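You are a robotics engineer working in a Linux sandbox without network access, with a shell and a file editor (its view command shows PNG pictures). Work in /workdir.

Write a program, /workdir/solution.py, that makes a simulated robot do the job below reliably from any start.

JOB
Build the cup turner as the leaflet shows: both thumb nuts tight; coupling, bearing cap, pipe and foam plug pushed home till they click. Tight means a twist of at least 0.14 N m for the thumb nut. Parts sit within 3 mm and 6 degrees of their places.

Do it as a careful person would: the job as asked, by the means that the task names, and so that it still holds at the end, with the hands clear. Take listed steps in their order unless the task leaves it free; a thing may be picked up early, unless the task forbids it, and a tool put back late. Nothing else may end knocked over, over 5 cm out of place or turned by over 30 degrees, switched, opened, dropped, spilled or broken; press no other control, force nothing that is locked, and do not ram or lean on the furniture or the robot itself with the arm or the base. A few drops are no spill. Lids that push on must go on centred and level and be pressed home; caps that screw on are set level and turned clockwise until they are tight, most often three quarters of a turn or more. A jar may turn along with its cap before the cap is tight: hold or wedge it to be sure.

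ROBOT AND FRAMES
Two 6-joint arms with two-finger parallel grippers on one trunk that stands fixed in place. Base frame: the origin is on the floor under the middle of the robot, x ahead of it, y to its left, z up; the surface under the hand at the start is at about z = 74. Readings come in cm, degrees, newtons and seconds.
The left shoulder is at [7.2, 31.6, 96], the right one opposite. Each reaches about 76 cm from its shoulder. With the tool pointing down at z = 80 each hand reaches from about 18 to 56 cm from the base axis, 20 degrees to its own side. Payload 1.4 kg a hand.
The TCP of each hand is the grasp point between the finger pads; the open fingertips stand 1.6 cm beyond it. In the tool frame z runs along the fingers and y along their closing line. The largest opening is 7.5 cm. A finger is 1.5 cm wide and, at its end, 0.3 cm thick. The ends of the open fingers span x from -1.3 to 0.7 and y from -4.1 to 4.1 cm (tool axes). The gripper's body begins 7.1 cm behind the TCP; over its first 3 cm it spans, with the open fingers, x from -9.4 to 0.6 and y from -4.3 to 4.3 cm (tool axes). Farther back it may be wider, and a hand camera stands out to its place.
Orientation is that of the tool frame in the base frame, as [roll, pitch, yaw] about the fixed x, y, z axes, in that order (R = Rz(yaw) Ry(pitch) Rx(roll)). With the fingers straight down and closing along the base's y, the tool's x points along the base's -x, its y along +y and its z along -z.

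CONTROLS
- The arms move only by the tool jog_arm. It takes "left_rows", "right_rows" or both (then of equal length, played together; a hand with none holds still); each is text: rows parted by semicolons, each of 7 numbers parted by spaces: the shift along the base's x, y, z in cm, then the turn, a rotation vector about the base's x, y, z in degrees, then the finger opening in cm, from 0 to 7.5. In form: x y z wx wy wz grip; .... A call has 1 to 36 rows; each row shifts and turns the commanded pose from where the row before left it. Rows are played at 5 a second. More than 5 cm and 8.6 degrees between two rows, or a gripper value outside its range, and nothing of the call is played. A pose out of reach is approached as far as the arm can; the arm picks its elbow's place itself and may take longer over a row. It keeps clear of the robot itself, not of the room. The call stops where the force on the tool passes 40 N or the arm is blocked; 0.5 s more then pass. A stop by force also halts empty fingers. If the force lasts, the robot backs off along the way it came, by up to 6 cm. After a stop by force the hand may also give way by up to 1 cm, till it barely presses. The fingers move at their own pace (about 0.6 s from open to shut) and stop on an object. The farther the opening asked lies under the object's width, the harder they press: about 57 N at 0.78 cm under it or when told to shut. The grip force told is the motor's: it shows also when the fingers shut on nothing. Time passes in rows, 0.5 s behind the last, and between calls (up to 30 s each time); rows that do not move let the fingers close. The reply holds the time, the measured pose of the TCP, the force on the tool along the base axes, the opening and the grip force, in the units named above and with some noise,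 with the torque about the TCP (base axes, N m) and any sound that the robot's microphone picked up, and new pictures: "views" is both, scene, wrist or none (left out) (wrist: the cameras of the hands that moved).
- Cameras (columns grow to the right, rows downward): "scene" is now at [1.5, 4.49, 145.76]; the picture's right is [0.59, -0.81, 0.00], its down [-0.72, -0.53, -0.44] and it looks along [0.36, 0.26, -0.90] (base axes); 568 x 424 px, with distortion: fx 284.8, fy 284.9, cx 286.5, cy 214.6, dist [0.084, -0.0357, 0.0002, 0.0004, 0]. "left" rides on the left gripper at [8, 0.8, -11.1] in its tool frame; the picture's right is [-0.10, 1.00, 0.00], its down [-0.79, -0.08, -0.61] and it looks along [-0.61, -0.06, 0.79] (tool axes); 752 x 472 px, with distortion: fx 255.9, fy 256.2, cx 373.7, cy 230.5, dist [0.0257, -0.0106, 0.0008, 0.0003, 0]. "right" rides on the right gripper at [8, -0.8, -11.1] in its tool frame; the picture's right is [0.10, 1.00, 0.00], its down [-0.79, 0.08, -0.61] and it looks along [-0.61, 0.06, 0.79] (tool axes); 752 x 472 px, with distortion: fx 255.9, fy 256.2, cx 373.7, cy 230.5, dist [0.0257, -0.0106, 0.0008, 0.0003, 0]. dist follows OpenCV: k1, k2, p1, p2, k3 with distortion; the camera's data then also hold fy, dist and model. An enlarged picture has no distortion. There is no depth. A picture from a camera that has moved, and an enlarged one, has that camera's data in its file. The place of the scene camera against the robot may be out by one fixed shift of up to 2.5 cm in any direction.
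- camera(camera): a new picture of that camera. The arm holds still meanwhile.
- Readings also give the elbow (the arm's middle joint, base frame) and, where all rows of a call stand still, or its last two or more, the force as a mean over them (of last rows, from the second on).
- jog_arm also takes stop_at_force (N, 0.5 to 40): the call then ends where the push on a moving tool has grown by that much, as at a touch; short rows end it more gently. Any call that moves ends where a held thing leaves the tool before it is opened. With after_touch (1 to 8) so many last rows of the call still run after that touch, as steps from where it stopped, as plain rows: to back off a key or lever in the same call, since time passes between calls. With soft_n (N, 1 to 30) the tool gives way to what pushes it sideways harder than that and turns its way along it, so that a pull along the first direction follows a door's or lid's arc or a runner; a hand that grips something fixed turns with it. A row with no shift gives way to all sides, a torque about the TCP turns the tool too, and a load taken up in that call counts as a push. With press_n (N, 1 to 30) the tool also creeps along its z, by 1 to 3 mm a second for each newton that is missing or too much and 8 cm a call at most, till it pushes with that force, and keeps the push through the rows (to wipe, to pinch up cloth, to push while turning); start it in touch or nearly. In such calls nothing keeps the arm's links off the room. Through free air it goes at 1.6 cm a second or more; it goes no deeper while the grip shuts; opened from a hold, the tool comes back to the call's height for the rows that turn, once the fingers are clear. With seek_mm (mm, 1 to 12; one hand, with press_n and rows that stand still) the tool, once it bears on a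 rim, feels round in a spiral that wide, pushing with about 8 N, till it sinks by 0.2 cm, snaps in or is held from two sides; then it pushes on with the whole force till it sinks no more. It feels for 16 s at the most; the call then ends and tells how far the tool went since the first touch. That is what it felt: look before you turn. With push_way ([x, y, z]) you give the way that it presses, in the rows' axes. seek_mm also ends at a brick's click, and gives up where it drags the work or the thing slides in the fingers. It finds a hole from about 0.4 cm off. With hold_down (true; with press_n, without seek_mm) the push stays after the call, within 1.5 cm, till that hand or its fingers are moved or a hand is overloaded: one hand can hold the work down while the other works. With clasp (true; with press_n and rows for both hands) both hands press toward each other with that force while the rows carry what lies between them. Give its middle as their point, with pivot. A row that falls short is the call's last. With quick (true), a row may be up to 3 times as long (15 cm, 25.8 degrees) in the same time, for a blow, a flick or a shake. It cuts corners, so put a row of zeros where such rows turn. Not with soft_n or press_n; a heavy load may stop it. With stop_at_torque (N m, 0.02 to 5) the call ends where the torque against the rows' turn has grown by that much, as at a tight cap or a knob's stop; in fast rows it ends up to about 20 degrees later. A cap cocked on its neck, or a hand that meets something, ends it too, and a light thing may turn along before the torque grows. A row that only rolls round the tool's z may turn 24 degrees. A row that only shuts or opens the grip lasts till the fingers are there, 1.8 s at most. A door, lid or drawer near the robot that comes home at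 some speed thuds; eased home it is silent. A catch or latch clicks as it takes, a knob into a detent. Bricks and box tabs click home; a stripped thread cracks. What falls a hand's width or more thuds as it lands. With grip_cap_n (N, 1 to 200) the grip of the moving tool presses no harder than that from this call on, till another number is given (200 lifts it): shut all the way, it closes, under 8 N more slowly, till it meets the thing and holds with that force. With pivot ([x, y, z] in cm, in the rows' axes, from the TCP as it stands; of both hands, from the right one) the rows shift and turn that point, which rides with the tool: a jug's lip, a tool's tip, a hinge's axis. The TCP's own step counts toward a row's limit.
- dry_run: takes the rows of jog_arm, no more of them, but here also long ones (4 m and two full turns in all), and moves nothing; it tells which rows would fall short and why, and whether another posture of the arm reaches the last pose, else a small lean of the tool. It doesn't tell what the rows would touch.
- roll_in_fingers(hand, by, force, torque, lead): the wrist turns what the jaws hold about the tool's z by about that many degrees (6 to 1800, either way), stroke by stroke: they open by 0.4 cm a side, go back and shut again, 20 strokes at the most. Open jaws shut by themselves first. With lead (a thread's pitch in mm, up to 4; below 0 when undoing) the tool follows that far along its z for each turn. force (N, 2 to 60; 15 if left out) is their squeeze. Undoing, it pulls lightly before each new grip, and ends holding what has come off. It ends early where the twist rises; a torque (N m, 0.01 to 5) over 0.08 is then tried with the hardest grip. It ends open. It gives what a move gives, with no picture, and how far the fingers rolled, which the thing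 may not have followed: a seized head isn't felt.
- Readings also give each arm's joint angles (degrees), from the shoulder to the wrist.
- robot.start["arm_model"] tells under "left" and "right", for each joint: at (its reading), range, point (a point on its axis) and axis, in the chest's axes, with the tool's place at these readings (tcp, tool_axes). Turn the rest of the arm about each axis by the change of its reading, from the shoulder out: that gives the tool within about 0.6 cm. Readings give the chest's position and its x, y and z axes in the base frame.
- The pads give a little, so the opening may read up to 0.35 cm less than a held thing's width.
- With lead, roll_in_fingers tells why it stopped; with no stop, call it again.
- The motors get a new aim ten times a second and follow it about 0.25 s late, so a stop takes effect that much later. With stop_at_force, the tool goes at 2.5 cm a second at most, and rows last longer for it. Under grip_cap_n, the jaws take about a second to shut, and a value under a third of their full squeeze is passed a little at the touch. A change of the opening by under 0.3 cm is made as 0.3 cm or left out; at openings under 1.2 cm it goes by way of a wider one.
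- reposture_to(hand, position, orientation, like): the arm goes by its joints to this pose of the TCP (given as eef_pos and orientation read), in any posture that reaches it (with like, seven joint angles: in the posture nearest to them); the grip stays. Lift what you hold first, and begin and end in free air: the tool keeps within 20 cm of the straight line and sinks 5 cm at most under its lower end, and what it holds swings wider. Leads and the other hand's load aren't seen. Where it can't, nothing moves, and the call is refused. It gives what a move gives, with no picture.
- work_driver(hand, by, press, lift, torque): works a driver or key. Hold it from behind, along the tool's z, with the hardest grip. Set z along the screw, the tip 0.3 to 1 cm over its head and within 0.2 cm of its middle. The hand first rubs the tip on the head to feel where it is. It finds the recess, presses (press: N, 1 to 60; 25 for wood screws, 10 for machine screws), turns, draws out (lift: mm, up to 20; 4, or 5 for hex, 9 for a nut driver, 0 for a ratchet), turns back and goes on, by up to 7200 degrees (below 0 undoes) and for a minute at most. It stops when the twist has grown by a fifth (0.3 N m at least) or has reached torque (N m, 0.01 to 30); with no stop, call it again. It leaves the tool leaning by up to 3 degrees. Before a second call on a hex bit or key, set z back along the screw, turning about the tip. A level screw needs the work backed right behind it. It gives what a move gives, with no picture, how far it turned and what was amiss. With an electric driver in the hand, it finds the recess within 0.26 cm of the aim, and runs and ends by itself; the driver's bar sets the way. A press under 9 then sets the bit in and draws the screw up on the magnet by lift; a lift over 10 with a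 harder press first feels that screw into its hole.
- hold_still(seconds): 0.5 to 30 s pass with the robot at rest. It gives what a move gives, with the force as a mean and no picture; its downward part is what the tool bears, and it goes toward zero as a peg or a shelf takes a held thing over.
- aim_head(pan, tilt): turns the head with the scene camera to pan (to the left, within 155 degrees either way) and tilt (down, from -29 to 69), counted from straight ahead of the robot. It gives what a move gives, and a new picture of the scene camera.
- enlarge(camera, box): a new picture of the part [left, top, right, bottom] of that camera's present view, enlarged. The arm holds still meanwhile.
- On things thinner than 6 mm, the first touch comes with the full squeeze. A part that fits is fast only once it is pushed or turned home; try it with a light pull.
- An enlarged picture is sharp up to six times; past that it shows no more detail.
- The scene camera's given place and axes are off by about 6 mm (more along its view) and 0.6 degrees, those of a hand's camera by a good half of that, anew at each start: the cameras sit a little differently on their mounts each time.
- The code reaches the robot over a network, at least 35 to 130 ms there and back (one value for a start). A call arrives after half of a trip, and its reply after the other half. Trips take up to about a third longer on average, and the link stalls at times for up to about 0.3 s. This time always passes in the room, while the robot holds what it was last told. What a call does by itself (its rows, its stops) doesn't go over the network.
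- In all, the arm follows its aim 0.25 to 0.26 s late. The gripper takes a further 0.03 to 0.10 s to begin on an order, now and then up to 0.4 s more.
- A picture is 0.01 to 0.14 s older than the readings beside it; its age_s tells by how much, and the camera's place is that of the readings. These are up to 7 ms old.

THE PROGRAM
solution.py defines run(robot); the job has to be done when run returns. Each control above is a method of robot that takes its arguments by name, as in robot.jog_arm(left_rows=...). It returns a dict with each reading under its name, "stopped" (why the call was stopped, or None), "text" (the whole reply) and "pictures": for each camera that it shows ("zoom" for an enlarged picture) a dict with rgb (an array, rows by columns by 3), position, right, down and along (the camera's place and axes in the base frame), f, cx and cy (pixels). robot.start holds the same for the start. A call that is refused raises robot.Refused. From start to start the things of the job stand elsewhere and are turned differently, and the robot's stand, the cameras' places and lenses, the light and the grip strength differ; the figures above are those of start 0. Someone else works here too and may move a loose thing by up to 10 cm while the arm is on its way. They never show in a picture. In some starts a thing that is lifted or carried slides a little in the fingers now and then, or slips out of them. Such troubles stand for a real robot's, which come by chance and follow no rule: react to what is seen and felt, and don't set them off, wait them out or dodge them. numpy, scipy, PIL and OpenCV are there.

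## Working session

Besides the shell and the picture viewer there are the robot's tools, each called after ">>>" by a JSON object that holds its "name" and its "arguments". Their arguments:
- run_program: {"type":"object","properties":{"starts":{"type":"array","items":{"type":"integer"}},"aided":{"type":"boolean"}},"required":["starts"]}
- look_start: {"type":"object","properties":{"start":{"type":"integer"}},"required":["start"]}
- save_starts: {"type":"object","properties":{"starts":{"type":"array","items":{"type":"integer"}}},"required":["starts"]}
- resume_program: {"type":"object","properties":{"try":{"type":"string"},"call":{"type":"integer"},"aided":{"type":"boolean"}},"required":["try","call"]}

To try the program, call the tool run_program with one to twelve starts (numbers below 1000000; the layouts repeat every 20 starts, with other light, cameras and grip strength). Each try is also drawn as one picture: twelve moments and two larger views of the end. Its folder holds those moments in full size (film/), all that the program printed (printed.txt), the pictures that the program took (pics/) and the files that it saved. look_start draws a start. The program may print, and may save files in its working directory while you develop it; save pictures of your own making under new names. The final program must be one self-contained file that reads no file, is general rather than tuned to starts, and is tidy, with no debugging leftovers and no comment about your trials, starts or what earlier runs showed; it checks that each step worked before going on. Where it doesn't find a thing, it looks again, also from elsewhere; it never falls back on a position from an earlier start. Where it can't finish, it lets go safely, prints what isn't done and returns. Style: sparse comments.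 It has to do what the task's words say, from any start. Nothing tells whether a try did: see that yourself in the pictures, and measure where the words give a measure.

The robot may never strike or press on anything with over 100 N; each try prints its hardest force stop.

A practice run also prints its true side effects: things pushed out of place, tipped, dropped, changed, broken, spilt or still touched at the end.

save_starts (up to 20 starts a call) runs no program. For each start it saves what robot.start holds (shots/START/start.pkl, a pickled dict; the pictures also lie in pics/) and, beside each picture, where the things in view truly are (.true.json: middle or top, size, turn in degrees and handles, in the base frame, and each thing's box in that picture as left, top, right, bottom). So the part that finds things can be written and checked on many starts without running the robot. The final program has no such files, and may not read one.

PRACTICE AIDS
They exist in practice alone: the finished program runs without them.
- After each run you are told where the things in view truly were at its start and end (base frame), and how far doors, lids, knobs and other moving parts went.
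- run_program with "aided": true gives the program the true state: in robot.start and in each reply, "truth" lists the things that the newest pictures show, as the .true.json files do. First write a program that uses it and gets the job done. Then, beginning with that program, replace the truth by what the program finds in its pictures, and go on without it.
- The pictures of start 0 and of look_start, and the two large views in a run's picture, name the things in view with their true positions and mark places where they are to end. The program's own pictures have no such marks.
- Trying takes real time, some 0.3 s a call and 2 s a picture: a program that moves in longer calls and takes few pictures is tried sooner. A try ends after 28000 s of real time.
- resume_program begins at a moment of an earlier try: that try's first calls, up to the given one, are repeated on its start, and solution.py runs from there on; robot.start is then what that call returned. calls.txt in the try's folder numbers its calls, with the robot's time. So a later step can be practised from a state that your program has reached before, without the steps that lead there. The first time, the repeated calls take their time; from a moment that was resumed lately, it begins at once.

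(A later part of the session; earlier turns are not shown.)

```bash
cd /workdir; ls; wc -l src/*.py dev/*.py; cat src/a_geom.py src/b_mesh.py
```

```text
dev
pics
runs
shots
solution.py
src
start0
  100 src/a_geom.py
  164 src/b_mesh.py
  139 src/c_parts.py
  306 src/d_vision.py
  179 src/e_arm.py
  112 src/f_scene.py
  110 src/h_move.py
    8 dev/build.py
   41 dev/dims0.py
   14 dev/draw.py
   26 dev/e1.py
   25 dev/e2.py
   30 dev/e3.py
   37 dev/e4.py
   77 dev/hooks.py
    5 dev/lib.py
   15 dev/mont.py
   81 dev/old_geom.py
  111 dev/old_mesh.py
  259 dev/old_vision.py
   36 dev/t1.py
   94 dev/vb.py
   81 dev/x_common.py
 2050 total
"""Builds the cup turner.

Models of the parts are fitted to the pictures. One Kalman filter holds the poses of all things together with the
errors of the arms and cameras, so a held part can be brought onto its place by sight.
Lengths are in cm, angles in degrees, and poses are 4x4 matrices.
"""
import itertools
from collections import namedtuple

import cv2
import numpy as np
from scipy.ndimage import gaussian_filter1d
from scipy.spatial.transform import Rotation

X, Y, Z = np.eye(3)
SAME = np.eye(4)
RAD = np.pi / 180
norm = np.linalg.norm
inv = np.linalg.inv


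class Trouble(Exception):
    """A step did not work out."""


# ---------------------------------------------------------------- geometry

def unit(v):
    return np.asarray(v, float) / (norm(v, axis=-1, keepdims=True) + 1e-12)


def rot(vector):
    return cv2.Rodrigues(np.asarray(vector, float) * RAD)[0]


def pose(p=(0, 0, 0), R=np.eye(3)):
    T = np.eye(4)
    T[:3, 3], T[:3, :3] = p, R
    return T


def turn(vector):
    return pose(R=rot(vector))


def about(axis, degrees):
    """Turns about a coordinate axis, one for each angle."""
    a = np.asarray(degrees) * RAD
    T = np.tile(SAME, a.shape + (1, 1))
    i, j = (axis + 1) % 3, (axis + 2) % 3
    T[..., i, i] = T[..., j, j] = np.cos(a)
    T[..., j, i], T[..., i, j] = np.sin(a), -np.sin(a)
    return T


def apply(T, points):
    return np.asarray(points, float) @ T[:3, :3].T + T[:3, 3]


def gap(A, B):
    """Shift and turn that lead from pose A to pose B, in their common axes."""
    return np.r_[B[:3, 3] - A[:3, 3], Rotation.from_matrix(B[:3, :3] @ A[:3, :3].T).as_rotvec(degrees=True)]


def nudged(T, step):
    return pose(T[:3, 3] + step[:3], rot(step[3:]) @ T[:3, :3])


def shifted(T, shift):
    T = T.copy()
    T[..., :3, 3] += shift
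    return T


def angle(a, b):
    return np.arccos(np.clip((unit(a) * unit(b)).sum(-1), -1, 1)) / RAD


def between(a, b):
    """The smallest rotation that takes direction a to direction b."""
    axis = np.cross(a, b)
    if norm(axis) < 1e-9:
        axis = np.cross(a, np.eye(3)[np.argmin(np.abs(a))])
    return rot(unit(axis) * angle(a, b))


def heading(v):
    return np.arctan2(v[1], v[0]) / RAD


def wrap(a, period=360):
    return (a + period / 2) % period - period / 2


def skew(v):
    return np.array([[0, -v[2], v[1]], [v[2], 0, -v[0]], [-v[1], v[0], 0]])


def spread(shift, turns):
    return np.r_[np.broadcast_to(shift, 3), np.broadcast_to(turns, 3)]


# ---------------------------------------------------------------- meshes

def triangles(face):
    """Ear clipping of a flat polygon."""
    normal = np.cross(face, np.roll(face, -1, 0)).sum(0)
    left, out = list(range(len(face))), []
    while len(left) > 3:
        for k in range(len(left)):
            ear = face[[left[k - 2], left[k - 1], left[k]]]
            sides = np.roll(ear, -1, 0) - ear
            others = face[[i for i in left if i not in (left[k - 2], left[k - 1], left[k])]]
            inside = (np.cross(sides, others[:, None] - ear) @ normal > -1e-9).all(1)
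            if np.cross(sides[0], sides[1]) @ normal > -1e-9 and not inside.any():
                break
        out.append(ear)
        left.pop(k - 1)
    return out + [face[left]]


def prism(outline, z0, z1, T=SAME):
    """Faces of a counter-clockwise outline drawn out along z."""
    low, high = (apply(T, [(*p, z) for p in outline]) for z in (z0, z1))
    walls = [np.array([low[i - 1], low[i], high[i], high[i - 1]]) for i in range(len(low))]
    return [low[::-1], high] + walls


def box(xs, ys, zs):
    return prism([(xs[0], ys[0]), (xs[1], ys[0]), (xs[1], ys[1]), (xs[0], ys[1])], *zs)


def lathe(profile, T=SAME, n=40):
    """Faces of a profile of (radius, z), listed with the solid on its left, turned about z."""
    a = (np.arange(n) + 0.5) * 2 * np.pi / n
    rings = [apply(T, np.c_[r * np.cos(a), r * np.sin(a), np.full(n, z)]) for r, z in profile]
    faces = []
    for (r0, _), (r1, _), p, q in zip(profile, profile[1:], rings, rings[1:]):
        for i in range(n):
            corners = [p[i - 1], p[i], q[i], q[i - 1]]
            faces.append(np.array(corners[1:] if r0 == 0 else corners[:3] if r1 == 0 else corners))
    return faces


def pocket(xs, ys, top, depth):
    """Walls and floor of a rectangular hollow."""
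    faces = box(xs, ys, (top - depth, top))
    return [f[::-1] for f in faces[:1] + faces[2:]]


def plate(xs, ys, zs, hollows):
    """Faces of a box with hollows (xs, ys, depth) in its top."""
    faces = box(xs, ys, zs)
    del faces[1]
    gx = sorted({*xs, *(v for h in hollows for v in h[0])})
    gy = sorted({*ys, *(v for h in hollows for v in h[1])})
    for cx, cy in itertools.product(zip(gx, gx[1:]), zip(gy, gy[1:])):
        if not any(h[0][0] < np.mean(cx) < h[0][1] and h[1][0] < np.mean(cy) < h[1][1] for h in hollows):
            faces.append(box(cx, cy, zs)[1])
    for hx, hy, depth in hollows:
        faces += pocket(hx, hy, zs[1], depth)
    return faces


class Mesh:
    """Triangles that hide things, and the edges that a camera may see."""

    def __init__(self, *solids, rings=()):
        tris, edges = [], []
        for faces in solids:
            sides = {}
            for face in faces:
                normal = unit(np.cross(face, np.roll(face, -1, 0)).sum(0))
                tris += triangles(face)
                for p, q in zip(face, np.roll(face, -1, 0)):
                    key = frozenset((tuple(p.round(6)), tuple(q.round(6))))
                    sides.setdefault(key, [p, q]).append(normal)
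            for side in sides.values():
                if len(side) == 3:
                    side += self.neighbours(faces, *side)
                if len(side) > 3 and side[2] @ side[3] < 0.998:
                    edges.append(side[:4])
        for centre, axis, radius in rings:
            a = np.arange(21) * np.pi / 10
            points = centre + radius * np.c_[np.cos(a), np.sin(a), 0 * a] @ between(Z, axis).T
            edges += [[p, q, axis, 0 * axis] for p, q in zip(points, points[1:])]
        self.tris = np.array(tris)
        self.p, self.q, self.n1, self.n2 = np.array(edges).transpose(1, 0, 2)
        self.crease = (self.n1 * self.n2).sum(1) < 0.87
        self.corners = np.unique(self.tris.reshape(-1, 3).round(4), axis=0)
        self.middle = (self.corners.min(0) + self.corners.max(0)) / 2
        self.radius = norm(self.corners - self.middle, axis=1).max()

    @staticmethod
    def neighbours(faces, p, q, own):
        """Normal of the face that meets the edge p-q along a shorter stretch of it."""
        for face in faces:
            t = (face - p) @ unit(q - p)
            on = (norm(face - p - np.outer(t, unit(q - p)), axis=1) < 1e-6) & (t > -1e-6) & (t < norm(q - p) + 1e-6)
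            normal = unit(np.cross(face, np.roll(face, -1, 0)).sum(0))
            if on.sum() > 1 and abs(normal @ own) < 0.99:
                return [normal]
        return []

    def surface(self, spacing):
        """Points spread over the faces, and more densely along the edges."""
        a, b, c = self.tris.transpose(1, 0, 2)
        area = norm(np.cross(b - a, c - a), axis=1) / 2
        rng = np.random.default_rng(0)
        k = rng.choice(len(area), int(area.sum() / spacing ** 2) + 1, p=area / area.sum())
        faces = np.einsum('ij,ijk->ik', rng.dirichlet([1, 1, 1], len(k)), self.tris[k])
        edges = [np.linspace(p, q, int(2 * norm(q - p) / spacing) + 2)
                 for p, q in zip(self.p[self.crease], self.q[self.crease])]
        points = np.concatenate([self.corners] + edges + [faces])
        return points[np.unique(np.floor(points * 3 / spacing), axis=0, return_index=True)[1]]


Block = namedtuple('Block', 'T half round')


def block(xs, ys, zs):
    bounds = np.array([xs, ys, zs], float)
    return Block(pose(bounds.mean(1)), np.ptp(bounds, axis=1) / 2, False)


def rod(radius, z0, z1, T=SAME):
    return Block(T @ pose((0, 0, (z0 + z1) / 2)), np.array([radius, radius, (z1 - z0) / 2]), True)


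def carried(blocks, T):
    return [Block(T @ b.T, b.half, b.round) for b in blocks]


class Solids:
    """Boxes and cylinders to keep clear of."""

    def __init__(self, blocks):
        self.back = inv(np.array([b.T for b in blocks]))
        self.half = np.array([b.half for b in blocks])
        self.round = np.array([b.round for b in blocks])

    def distances(self, points, which=slice(None)):
        back, half = self.back[which], self.half[which][:, None]
        local = np.abs(points @ back[:, :3, :3].transpose(0, 2, 1) + back[:, None, :3, 3])
        rods = self.round[which]
        local[rods, :, 0] = np.hypot(local[rods, :, 0], local[rods, :, 1])
        local[rods, :, 1] = 0
        out = local - half
        return norm(np.maximum(out, 0), axis=2) + np.minimum(out.max(2), 0)

    def clearance(self, balls, enough=3.0):
        """Least distance to the balls, given as rows of centre and radius."""
        centres, radii = balls[:, :3], balls[:, 3]
        middle = centres.mean(0)
        near = self.distances(middle[None])[:, 0] < (norm(centres - middle, axis=1) + radii).max() + enough
        return min(enough, (self.distances(centres, near) - radii).min()) if near.any() else enough


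def balls(points, radius):
    return np.c_[points, np.full(len(points), radius)]


def moved(T, rows):
    return np.c_[apply(T, rows[:, :3]), rows[:, 3]]
```

```bash
cd /workdir; cat src/c_parts.py
```

```text
# ---------------------------------------------------------------- the parts, each with x along the pipe and z up

LEVEL = pose(R=[[0, 0, 1], [1, 0, 0], [0, 1, 0]])
HALF_TURN = about(2, [0, 180])
ANY_ROLL = about(0, np.arange(0, 360, 15))
Grip = namedtuple('Grip', 'T width cost')


def grips(point, closing, width, depths=(0.5,), cost=0.0):
    """Tool poses all round a closing line; depths tell how far beyond the TCP that line lies."""
    start = pose(point, between(Y, closing))
    return [Grip(start @ T @ flip @ pose((0, 0, -depth)), width, cost + 0.6 * k)
            for T in about(1, np.arange(0, 360, 15)) for flip in HALF_TURN for k, depth in enumerate(depths)]


def rest(up, height):
    return pose((0, 0, height), between(up, Z))


class Shape:
    """twins: turns that change nothing. rests: the ways it can lie on a flat top."""

    def __init__(self, mesh, blocks, rests, holds=(), twins=(SAME,), colour=None):
        self.mesh, self.blocks, self.rests, self.colour = mesh, blocks, rests, colour
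        self.grips, self.twins = list(holds), np.array(twins)
        self.balls = balls(mesh.surface(max(1.0, mesh.radius / 4)), 0.0)


def upright(thickness, top, radius, mouth, stud, stud_top):
    half = [(2.3, -1.5), (2.5, -1.3), (2.5, 0), (5, 0), (5, top - 0.4), (4.6, top), (radius + mouth, top),
            (radius, top - mouth)]
    arc = [(radius * np.cos(a), 7.5 - radius * np.sin(a)) for a in np.linspace(0, np.pi, 13)]
    xs, pin = (-thickness / 2, thickness / 2), [(0, top - 0.3), (0.3, top - 0.3), (0.3, stud_top - 0.08),
                                                (0.22, stud_top), (0, stud_top)]
    mesh = Mesh(prism(half + arc + [(-y, z) for y, z in half[::-1]], *xs, LEVEL),
                *[lathe(pin, pose((0, y, 0)), 16) for y in (-stud, stud)])
    blocks = [block(xs, (-2.5, 2.5), (-1.5, 0)), block(xs, (-5, 5), (0, 7.5 - radius))]
    for s in (-1, 1):
        blocks += [block(xs, (s * radius, s * 5), (0, top)), rod(0.3, top, stud_top, pose((0, s * stud, 0)))]
    prong = (radius + 5) / 2
    holds = grips((0, prong - 0.3, 6.5), X, thickness) + grips((0, prong, 7.5), X, thickness, cost=0.5)
    holds += grips((0, 0, 4.6), X, thickness, cost=-0.5) + grips((0, prong, 8.2), Y, 5 - radius, (0.7,), 3)
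    return Shape(mesh, blocks, [rest(X, thickness / 2), rest(Y, 5)], holds, HALF_TURN, 'wood')


def beam(width, length, height, holes, top_radius, low_radius, colour):
    size = [(-v / 2, v / 2) for v in (width, length, height)]
    rings = [(np.array([0, y, s * height / 2]), s * Z, r)
             for y in (-holes, holes) for s, r in ((1, top_radius), (-1, low_radius))]
    holds = grips((0, 0, 0), X, width, (1.1, 1.4)) + grips((0, 0, 0), Z, height, (1.1, 1.4), 1)
    for axis, size_across in ((X, width), (Z, height)):
        holds += grips((0, 0.27 * length, 0), axis, size_across, (1.1, 1.4), 2.5)
    return Shape(Mesh(box(*size), rings=rings), [block(*size)],
                 [rest(Z, height / 2), rest(X, width / 2), rest(-Z, height / 2)], holds, HALF_TURN, colour)


def make_base():
    hollows = [((-12.45, -10.55), (-2.55, 2.55), 1.7), ((-1.15, 0.15), (-2.55, 2.55), 1.7),
               ((2.89, 14.09), (-2.92, 2.92), 0.4)]
    blocks = [block((-15, 15), (s * 2.9, s * 6), (0, 2.1)) for s in (-1, 1)]
    for x0, x1, top in ((-15, -12.45, 2.1), (-12.45, -10.55, 0.4), (-10.55, 2.89, 2.1), (2.89, 15, 1.7)):
        blocks.append(block((x0, x1), (-3, 3), (0, top)))
    return Shape(Mesh(plate((-15, 15), (-6, 6), (0.3, 2.1), hollows)), blocks, [SAME], colour='wood')


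def make_motor():
    body = [(0, -1.2), (2.7, -1.2), (2.7, -1.03), (2.46, -1.03), (2.46, 1.16), (0, 1.16)]
    shaft = [(0, 1), (0.35, 1), (0.35, 2.7), (0.25, 2.8), (0, 2.8)]
    ears = [((0.99, 1.16), ys, (-0.58, 0.58)) for ys in ((2.42, 3.3), (-3.3, -2.42))]
    mesh = Mesh(lathe(body, LEVEL), lathe(shaft, LEVEL, 20), *[box(*ear) for ear in ears])
    blocks = [rod(2.46, -1.2, 1.16, LEVEL), rod(2.7, -1.2, -1.03, LEVEL), rod(0.35, 1, 2.8, LEVEL)]
    holds = grips((-0.02, 0, 1.5), X, 2.36, (0.6, 0.9)) + grips((-0.2, 0, 0), Z, 5.4, (0.8,), 3)
    rests = [pose((0, 0, 2.55), rot(6 * Y) @ rot(roll * X)) for roll in (0, -45, 45)] + [rest(X, 1.2)]
    return Shape(mesh, blocks + [block(*ear) for ear in ears], rests, holds, about(0, [0, 180]))


def make_nut():
    profile = [(0, -0.65), (0.68, -0.65), (0.68, -0.2), (0.97, -0.2), (1.05, -0.12), (1.05, 0.57), (0.97, 0.65),
               (0, 0.65)]
    mesh = Mesh(lathe(profile), rings=[(0.65 * Z, Z, 0.32), (-0.65 * Z, -Z, 0.38)])
    return Shape(mesh, [rod(1.05, -0.2, 0.65), rod(0.68, -0.65, 0)], [rest(Z, 0.65), rest(-Z, 0.65), rest(X, 1.05)],
                 grips((0, 0, 0.22), Y, 2.1, (0.85, 1.15)), about(2, np.arange(0, 360, 15)), 'gold')


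def make_coupling():
    profile = [(0, -0.6), (0.37, -0.6), (0.37, -1.65), (0.52, -1.8), (1.25, -1.8), (1.35, -1.7), (1.35, 1.8),
               (1.25, 1.8), (1.1, 1.65), (1.1, 0), (0, 0)]
    return Shape(Mesh(lathe(profile, LEVEL)), [rod(1.35, -1.8, 1.8, LEVEL)],
                 [rest(Z, 1.35), rest(X, 1.8), rest(-X, 1.8)], grips((0.3, 0, 0), Y, 2.7, (0.6, 0.9)), ANY_ROLL)


def make_bush():
    half = [(1.14, -0.76), (1.29, -0.91), (1.8, -0.91), (1.8, -0.66), (1.45, -0.66)]
    profile = half + [(r, -z) for r, z in half[::-1]] + half[:1]
    holds = grips((0, 0, 0.9), X, 1.82) + grips((0, 0, 0), Y, 3.6, (0.9,), 3)
    return Shape(Mesh(lathe(profile, LEVEL)), [rod(1.8, -0.91, 0.91, LEVEL)], [rest(Z, 1.8), rest(X, 0.91)], holds,
                 [a @ b for a in ANY_ROLL for b in HALF_TURN], 'black')


def make_pipe():
    profile = [(0.8, -10), (0.97, -10), (1.07, -9.9), (1.07, 9.9), (0.97, 10), (0.8, 10), (0.8, -10)]
    band = [(1.02, 3.65), (1.075, 3.65), (1.075, 5.65), (1.02, 5.65)]
    holds = grips((3.6, 0, 0), Y, 2.14, (0.7, 1.0)) + grips((6, 0, 0), Y, 2.14, (0.7, 1.0), 1)
    return Shape(Mesh(lathe(profile, LEVEL, 28), lathe(band, LEVEL, 28)), [rod(1.07, -10, 10, LEVEL)],
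                 [rest(Z, 1.07)], holds, ANY_ROLL, 'blue')


def make_foam():
    profile = [(0, 1), (1.09, 1), (1.09, -2.6), (1.29, -2.8), (2.7, -2.8), (2.9, -2.6), (2.9, 1.6), (2.4, 2.8),
               (0, 2.8)]
    return Shape(Mesh(lathe(profile, LEVEL)), [rod(2.9, -2.8, 2.8, LEVEL)], [rest(Z, 2.9), rest(X, 2.8), rest(-X, 2.8)],
                 grips((0, 0, 0), Y, 5.8, (0.3,)), ANY_ROLL, 'green')


def make_tray():
    size = (-5.5, 5.5), (-2.8, 2.8), (-0.9, 0.9)
    holds = grips((0, 0, 0.2), Y, 5.6, (0.9, 1.2)) + grips((3, 0, 0.2), Y, 5.6, (0.9, 1.2), 1.5)
    holds += grips((0, 1.8, 0), Z, 1.8, cost=3)
    return Shape(Mesh(plate(*size, [((-5.2, 5.2), (-2.5, 2.5), 1.45)])), [block(*size)],
                 [rest(Z, 0.9), rest(-Z, 0.9), rest(Y, 2.8)], holds, HALF_TURN, 'pink')


def make_slab(xs, ys, zs, T=SAME):
    return Shape(Mesh([apply(T, face) for face in box(xs, ys, zs)]), carried([block(xs, ys, zs)], T), [SAME])


def make_shapes():
    board, nut = make_slab((-12, 12), (-14, 14), (0, 1.8)), make_nut()
    return {
        'base': make_base(), 'motor board': board, 'pipe board': board,
        'leaflet': make_slab((-24, 24), (0, 0.1), (0, 30.5), turn(-29 * X)),
        'motor upright': upright(1.8, 9.85, 2.53, 0.2, 3.7, 12.05),
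        'pipe upright': upright(1.2, 9.0, 1.5, 0.1, 3.0, 10.0),
        'drip tray': make_tray(), 'motor': make_motor(), 'clamp bar': beam(1.8, 10, 1.2, 3.7, 0.36, 0.36, 'brown'),
        'first nut': nut, 'second nut': nut, 'coupling': make_coupling(), 'bush': make_bush(),
        'bearing cap': beam(1.2, 8, 1.4, 3.0, 0.31, 0.41, 'red'), 'pipe': make_pipe(), 'foam plug': make_foam(),
    }
```

```bash
cd /workdir; cat src/d_vision.py
```

```text
# ---------------------------------------------------------------- pictures

class Node:
    """A pose, relative to a parent, that pictures may correct."""

    def __init__(self, parent=None, local=SAME):
        self.parent, self.local, self.slot = parent, local, None

    @property
    def T(self):
        return self.local if self.parent is None else self.parent.T @ self.local

    def estimate(self):
        return self.local

    def correct(self, estimate, step):
        self.local = nudged(estimate, step)

    def twists(self):
        """The shift at the origin and the turn that each of the node's unknowns causes."""
        R = np.eye(3) if self.parent is None else self.parent.T[:3, :3]
        return np.block([[R, skew(self.T[:3, 3]) @ R * RAD], [np.zeros((3, 3)), R]])


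Item = namedtuple('Item', 'mesh node offset', defaults=[SAME])


def camera_pose(data):
    return pose(data['position'], Rotation.from_matrix(np.c_[data['right'], data['down'], data['along']]).as_matrix())


class Picture:
    def __init__(self, data, node):
        self.node, self.rgb = node, np.ascontiguousarray(data['rgb'])
        self.size = np.array(self.rgb.shape[1::-1])
        self.f = np.array([data['f'], data.get('fy', data['f'])])
        self.centre = np.array([data['cx'], data['cy']]) - 0.5
        self.dist = np.asarray(data.get('dist', np.zeros(5)))
        self.tone = cv2.GaussianBlur(np.sqrt(self.rgb.astype(np.float32) + 12) * 20, (0, 0), 0.7)
        rough = cv2.Laplacian(self.tone, cv2.CV_32F)
        self.grain = max(0.35, 0.69 * float(np.median(norm(rough[::3, ::3], axis=2))))

    def pixels(self, local):
        """Pixels of points given in the camera's frame."""
        u = local[..., :2] / np.maximum(local[..., 2:], 0.1)
        if self.dist.any():
            k1, k2, p1, p2 = self.dist[:4]
            x, y = u[..., :1], u[..., 1:]
            r2 = np.minimum(x * x + y * y, 3)
            u = u * (1 + k1 * r2 + k2 * r2 * r2) + np.concatenate(
                [2 * p1 * x * y + p2 * (r2 + 2 * x * x), p1 * (r2 + 2 * y * y) + 2 * p2 * x * y], -1)
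        return u * self.f + self.centre

    def project(self, points):
        return self.pixels(apply(inv(self.node.T), points))

    def on_level(self, pixel, z):
        u = (np.asarray(pixel) - self.centre) / self.f
        for _ in range(4):
            u = u + (pixel - self.pixels(np.r_[u, 1])) / self.f
        ray, eye = self.node.T[:3, :3] @ np.r_[u, 1], self.node.T[:3, 3]
        return eye + ray * (z - eye[2]) / ray[2]

    def inside(self, pixels, border=0):
        return ((pixels >= border) & (pixels <= self.size - 1 - border)).all(-1)

    def edge_maps(self, shrink):
        """The picture's edges, sorted into eight directions and a little widened."""
        tone = cv2.resize(self.tone, None, fx=1 / shrink, fy=1 / shrink, interpolation=cv2.INTER_AREA)
        gx, gy = (cv2.Sobel(tone, cv2.CV_32F, *d) / 8 for d in ((1, 0), (0, 1)))
        xx, xy, yy = (gx * gx).sum(2), (gx * gy).sum(2), (gy * gy).sum(2)
        size, way = np.sqrt(xx + yy), 0.5 * np.arctan2(2 * xy, xx - yy)
        trust = edge_trust(np.maximum(size - cv2.GaussianBlur(size, (0, 0), 1.6), 0) / self.grain)
        maps = []
        for k in range(8):
            m = cv2.dilate((trust * np.cos(way - k * np.pi / 8) ** 12).astype(np.float32), np.ones((3, 3), np.uint8))
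            m = cv2.GaussianBlur(m, (0, 0), 0.9)
            maps.append(m - 0.7 * cv2.blur(m, (21, 21)))
        return maps


def edge_trust(strength):
    return strength ** 2 / (strength ** 2 + 1) * (0.6 + 0.4 * strength / (strength + 6))


def shift_scores(maps, pixels, layers, reach):
    """Mean value of the maps under the pixels, for every shift of up to reach."""
    h, w = maps[0].shape
    total = np.zeros((2 * reach + 1,) * 2, np.float32)
    for (x, y), k in zip(np.round(pixels).astype(int).tolist(), layers):
        x0, x1, y0, y1 = max(x - reach, 0), min(x + reach + 1, w), max(y - reach, 0), min(y + reach + 1, h)
        if x0 < x1 and y0 < y1:
            total[y0 - y + reach:y1 - y + reach, x0 - x + reach:x1 - x + reach] += maps[k][y0:y1, x0:x1]
    return total / max(len(pixels), 1)


def peak(scores):
    row, column = np.unravel_index(scores.argmax(), scores.shape)
    return scores[row, column], np.array([column, row]) - len(scores) // 2


def hidden(eye, items, points):
    """Which points, given in the frame of the camera at eye, lie behind the items."""
    rays, back, behind = unit(points).astype(np.float32), inv(eye), np.zeros(len(points), bool)
    for item in items:
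        T = back @ item.node.T @ item.offset
        near = np.flatnonzero(~behind & (norm(np.cross(rays, apply(T, item.mesh.middle)), axis=1) < item.mesh.radius))
        if not len(near):
            continue
        a, b, c = apply(T, item.mesh.tris).transpose(1, 0, 2)
        normal = np.cross(b - a, c - a)
        height = (normal * a).sum(1)
        a, b, c, normal, height = (v[height < 0] for v in (a, b, c, normal, height))
        hit = True
        for side in (np.cross(a, b), np.cross(b, c), np.cross(c, a)):
            hit = hit & (rays[near] @ unit(side).T.astype(np.float32) < -2e-6)
        i, j = np.nonzero(hit)
        reach = height[j] / np.minimum((rays[near[i]] * normal[j]).sum(1), -1e-12)
        behind[near[i[reach < norm(points[near[i]], axis=1) - 0.08]]] = True
    return behind


class Track:
    """The points on one item's visible edges in one picture, and the picture's edges near them."""

    def __init__(self, pic, item, others, spacing=6.0):
        self.pic, self.item, self.spacing = pic, item, spacing
        mesh, T = item.mesh, inv(pic.node.T) @ item.node.T @ item.offset
        view = unit(inv(T)[:3, 3] - (mesh.p + mesh.q) / 2)
        f1, f2 = (mesh.n1 * view).sum(1), (mesh.n2 * view).sum(1)
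        p, q = apply(T, mesh.p), apply(T, mesh.q)
        shown = np.flatnonzero(((f1 * f2 < 0) | mesh.crease & (np.maximum(f1, f2) > 0.02))
                               & (np.maximum(p, q)[:, 2] > 2))
        length = np.minimum(norm(pic.pixels(q[shown]) - pic.pixels(p[shown]), axis=1), 2000)
        ends = np.cumsum(length)
        at = np.arange(spacing / 2, ends[-1] if len(ends) else 0, spacing)
        k = np.searchsorted(ends, at)
        way = (mesh.q - mesh.p)[shown[k]]
        local = mesh.q[shown[k]] - ((ends[k] - at) / length[k])[:, None] * way
        points = apply(T, local)
        keep = pic.inside(pic.pixels(points), 4) & (norm(points[:, :2], axis=1) < 1.7 * points[:, 2] - 1)
        keep[keep] = ~hidden(pic.node.T, [item] + [o for o in others if o is not item], points[keep])
        self.local, self.way, self.count = local[keep], unit(way[keep]), int(keep.sum())
        self.locate()

    def locate(self):
        T = self.item.node.T @ self.item.offset
        self.points = apply(T, self.local)
        self.pixels = self.pic.project(self.points)
        along = unit(self.pic.project(self.points + 0.02 * self.way @ T[:3, :3].T) - self.pixels)
        self.normal = along[:, ::-1] * (1, -1)
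        self.scale = self.pic.f[0] / apply(inv(self.pic.node.T), self.points)[:, 2]

    def layers(self):
        return (np.round(np.arctan2(self.normal[:, 1], self.normal[:, 0]) * 8 / np.pi).astype(int) % 8).tolist()

    def scan(self, reach):
        """Finds the strongest few picture edges along each point's normal."""
        self.origin, self.across = self.pixels, self.normal
        steps = np.arange(-int(reach) - 3, int(reach) + 3.1, 0.5)
        along = self.normal[:, ::-1] * (-1, 1)
        profile = 0
        for t in (-3, -1.5, 0, 1.5, 3):
            grid = ((self.pixels + t * along)[:, None] + steps[:, None] * self.normal[:, None]).astype(np.float32)
            profile += cv2.remap(self.pic.tone, grid, None, cv2.INTER_LINEAR, borderMode=cv2.BORDER_REPLICATE) / 5
        slope = norm(gaussian_filter1d(profile, 1.3, axis=1, order=1, mode='nearest'), axis=2) * 2
        ridge = slope - gaussian_filter1d(slope, 6, axis=1, mode='nearest')
        a, b, c = slope[:, :-2], slope[:, 1:-1], slope[:, 2:]
        strength = np.where((b > a) & (b >= c), np.maximum(ridge[:, 1:-1], 0), 0)
        place = steps[1:-1] + 0.25 * (a - c) / np.minimum(a - 2 * b + c, -1e-6)
        best = np.argsort(-strength, axis=1)[:, :5]
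        self.offsets = np.take_along_axis(place, best, 1)
        self.trust = edge_trust(np.take_along_axis(strength, best, 1) / self.pic.grain)

    def match(self, width):
        """Distance to the matching picture edge, and a weight for it."""
        miss = self.offsets - ((self.pixels - self.origin) * self.across).sum(1)[:, None]
        odds = self.trust * np.exp(-0.5 * (miss / np.maximum(width, 0.022 * self.scale)[:, None]) ** 2)
        return (odds ** 2 * miss).sum(1) / ((odds ** 2).sum(1) + 1e-12), odds.max(1)

    def slopes(self):
        """How the pixels move as the item shifts and turns about the middle of the points."""
        ahead = self.pic.project(self.points[:, None] + 0.001 * np.eye(3))
        shift = (ahead - self.pixels[:, None]).transpose(0, 2, 1) / 0.001
        return np.concatenate([shift, np.cross((self.points - self.points.mean(0))[:, None], shift) * RAD], 2)

    def evidence(self, width):
        """Normal equations of that shift and turn; one picture is trusted only so far."""
        miss, weight = self.match(width)
        w = np.sqrt(weight) / (2 * np.hypot(0.3 + 0.25 * width, 0.008 * self.scale))
        J = np.einsum('ijk,ij->ik', self.slopes(), self.across) * w[:, None]
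        sight = self.points.mean(0) - self.pic.node.T[:3, 3]
        floor = np.diag(spread(0.012, 0.1) ** 2)
        floor[:3, :3] += np.outer(sight, sight) * 0.002 ** 2
        soften = inv(np.eye(6) + J.T @ J @ floor)
        return soften @ J.T @ J, soften @ J.T @ (miss * w)


def agreement(tracks, node=None):
    """How well the points found picture edges, from 0 to about 0.9, and how many points there are."""
    odds = np.concatenate([np.zeros(0)] + [t.match(1.1)[1] for t in tracks if node in (None, t.item.node)])
    return (float(odds.mean()) if len(odds) else 0.0), len(odds)


# ---------------------------------------------------------------- what is known

class Belief:
    """The joint covariance of all nodes, and its update by pictures."""

    def __init__(self):
        self.nodes, self.P = [], np.zeros((0, 0))
        self.random = np.random.default_rng(1)

    def reset(self, node, sigma):
        if node.slot is None:
            node.slot = np.arange(len(sigma)) + len(self.P)
            self.nodes.append(node)
            self.P = np.pad(self.P, (0, len(sigma)))
        self.P[node.slot], self.P[:, node.slot] = 0, 0
        self.loosen(node, sigma)

    def loosen(self, node, sigma):
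        self.P[node.slot, node.slot] += np.square(sigma)

    def fade(self, slots, keep, sigma):
        self.P[slots] *= keep
        self.P[:, slots] *= keep
        self.P[slots, slots] += (1 - keep ** 2) * np.square(sigma)

    def state(self):
        return [n.estimate() for n in self.nodes], self.P.copy()

    def restore(self, state, step=None):
        step = np.zeros(len(self.P)) if step is None else step
        for node, estimate in zip(self.nodes, state[0]):
            node.correct(estimate, step[node.slot])
        self.P = state[1].copy()

    def slopes(self, node, other, point):
        """How the unknowns shift a point of node, and turn node, against the other node."""
        J = np.zeros((6, len(self.P)))
        for link, sign in ((node, 1), (other, -1)):
            while link is not None:
                if link.slot is not None:
                    J[:, link.slot] += sign * link.twists()
                link = link.parent
        J[:3] -= skew(point) @ J[3:] * RAD
        return J

    def track_slopes(self, track):
        return self.slopes(track.item.node, track.pic.node, track.points.mean(0))

    def blur(self, track):
        """How far off the track may be, in pixels."""
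        J, S = self.track_slopes(track), track.slopes()
        return float(np.sqrt(((S @ (J @ self.P @ J.T)) * S).sum((1, 2)).mean()))

    def fit(self, pic, items, others, reach, step=None):
        """Draws the items' edges onto those of the picture; returns the tracks."""
        before, size, caps = self.state(), len(self.P), {}
        step = np.zeros(size) if step is None else step
        self.restore(before, step)
        while True:
            tracks = [t for t in (Track(pic, item, others) for item in items) if t.count > 2]
            for t in tracks:
                t.cap = caps.setdefault(id(t.item), 1 + 1.5 * self.blur(t))
                t.scan(1.3 * min(reach, 2 * t.cap))
            for share in (0.6, 0.48, 0.38, 0.3):
                H, g = np.zeros((size, size)), np.zeros(size)
                for t in tracks:
                    J, (h, pull) = self.track_slopes(t), t.evidence(min(max(reach * share, 0.9), t.cap))
                    H += J.T @ h @ J
                    g += J.T @ pull
                narrowed = np.linalg.solve(np.eye(size) + before[1] @ H, before[1])
                step = narrowed @ (g + H @ step)
                self.restore(before, step)
                for t in tracks:
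                    t.locate()
            if reach <= 3:
                self.P = (narrowed + narrowed.T) / 2
                return tracks
            reach = max(3, reach * 0.42)

    def leads(self, pic, tracks, tries):
        """Starting points for a fit, from a coarse search over what the covariance allows."""
        J = np.concatenate([t.slopes() @ self.track_slopes(t) for t in tracks])
        pixels, layers = np.concatenate([t.pixels for t in tracks]), sum((t.layers() for t in tracks), [])
        values, vectors = np.linalg.eigh(self.P)
        root = vectors * np.sqrt(np.maximum(values, 0))
        moves = J @ root
        reach = min(2.6 * norm(moves.mean(0), axis=1).max(), 170)
        shrink = int(np.clip(reach / 22, 1, 4))
        maps, found = pic.edge_maps(shrink), []
        for k in range(tries):
            bend = moves @ self.random.normal(size=len(root)) * (k > 0)
            bend -= bend.mean(0)
            score, shift = peak(shift_scores(maps, (pixels + bend + 0.5) / shrink - 0.5, layers, int(reach / shrink) + 2))
            found.append((score, bend + shift * shrink))
        kept = []
        for _, move in sorted(found, key=lambda f: -f[0]):
            if len(kept) < 3 and all(norm(move - other, axis=1).mean() > 4 * shrink for other in kept):
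                kept.append(move)
        A = moves.reshape(-1, len(root)) / shrink / 3
        return [root @ np.linalg.solve(A.T @ A + np.eye(len(root)), A.T @ move.ravel() / shrink / 3) for move in kept]
```

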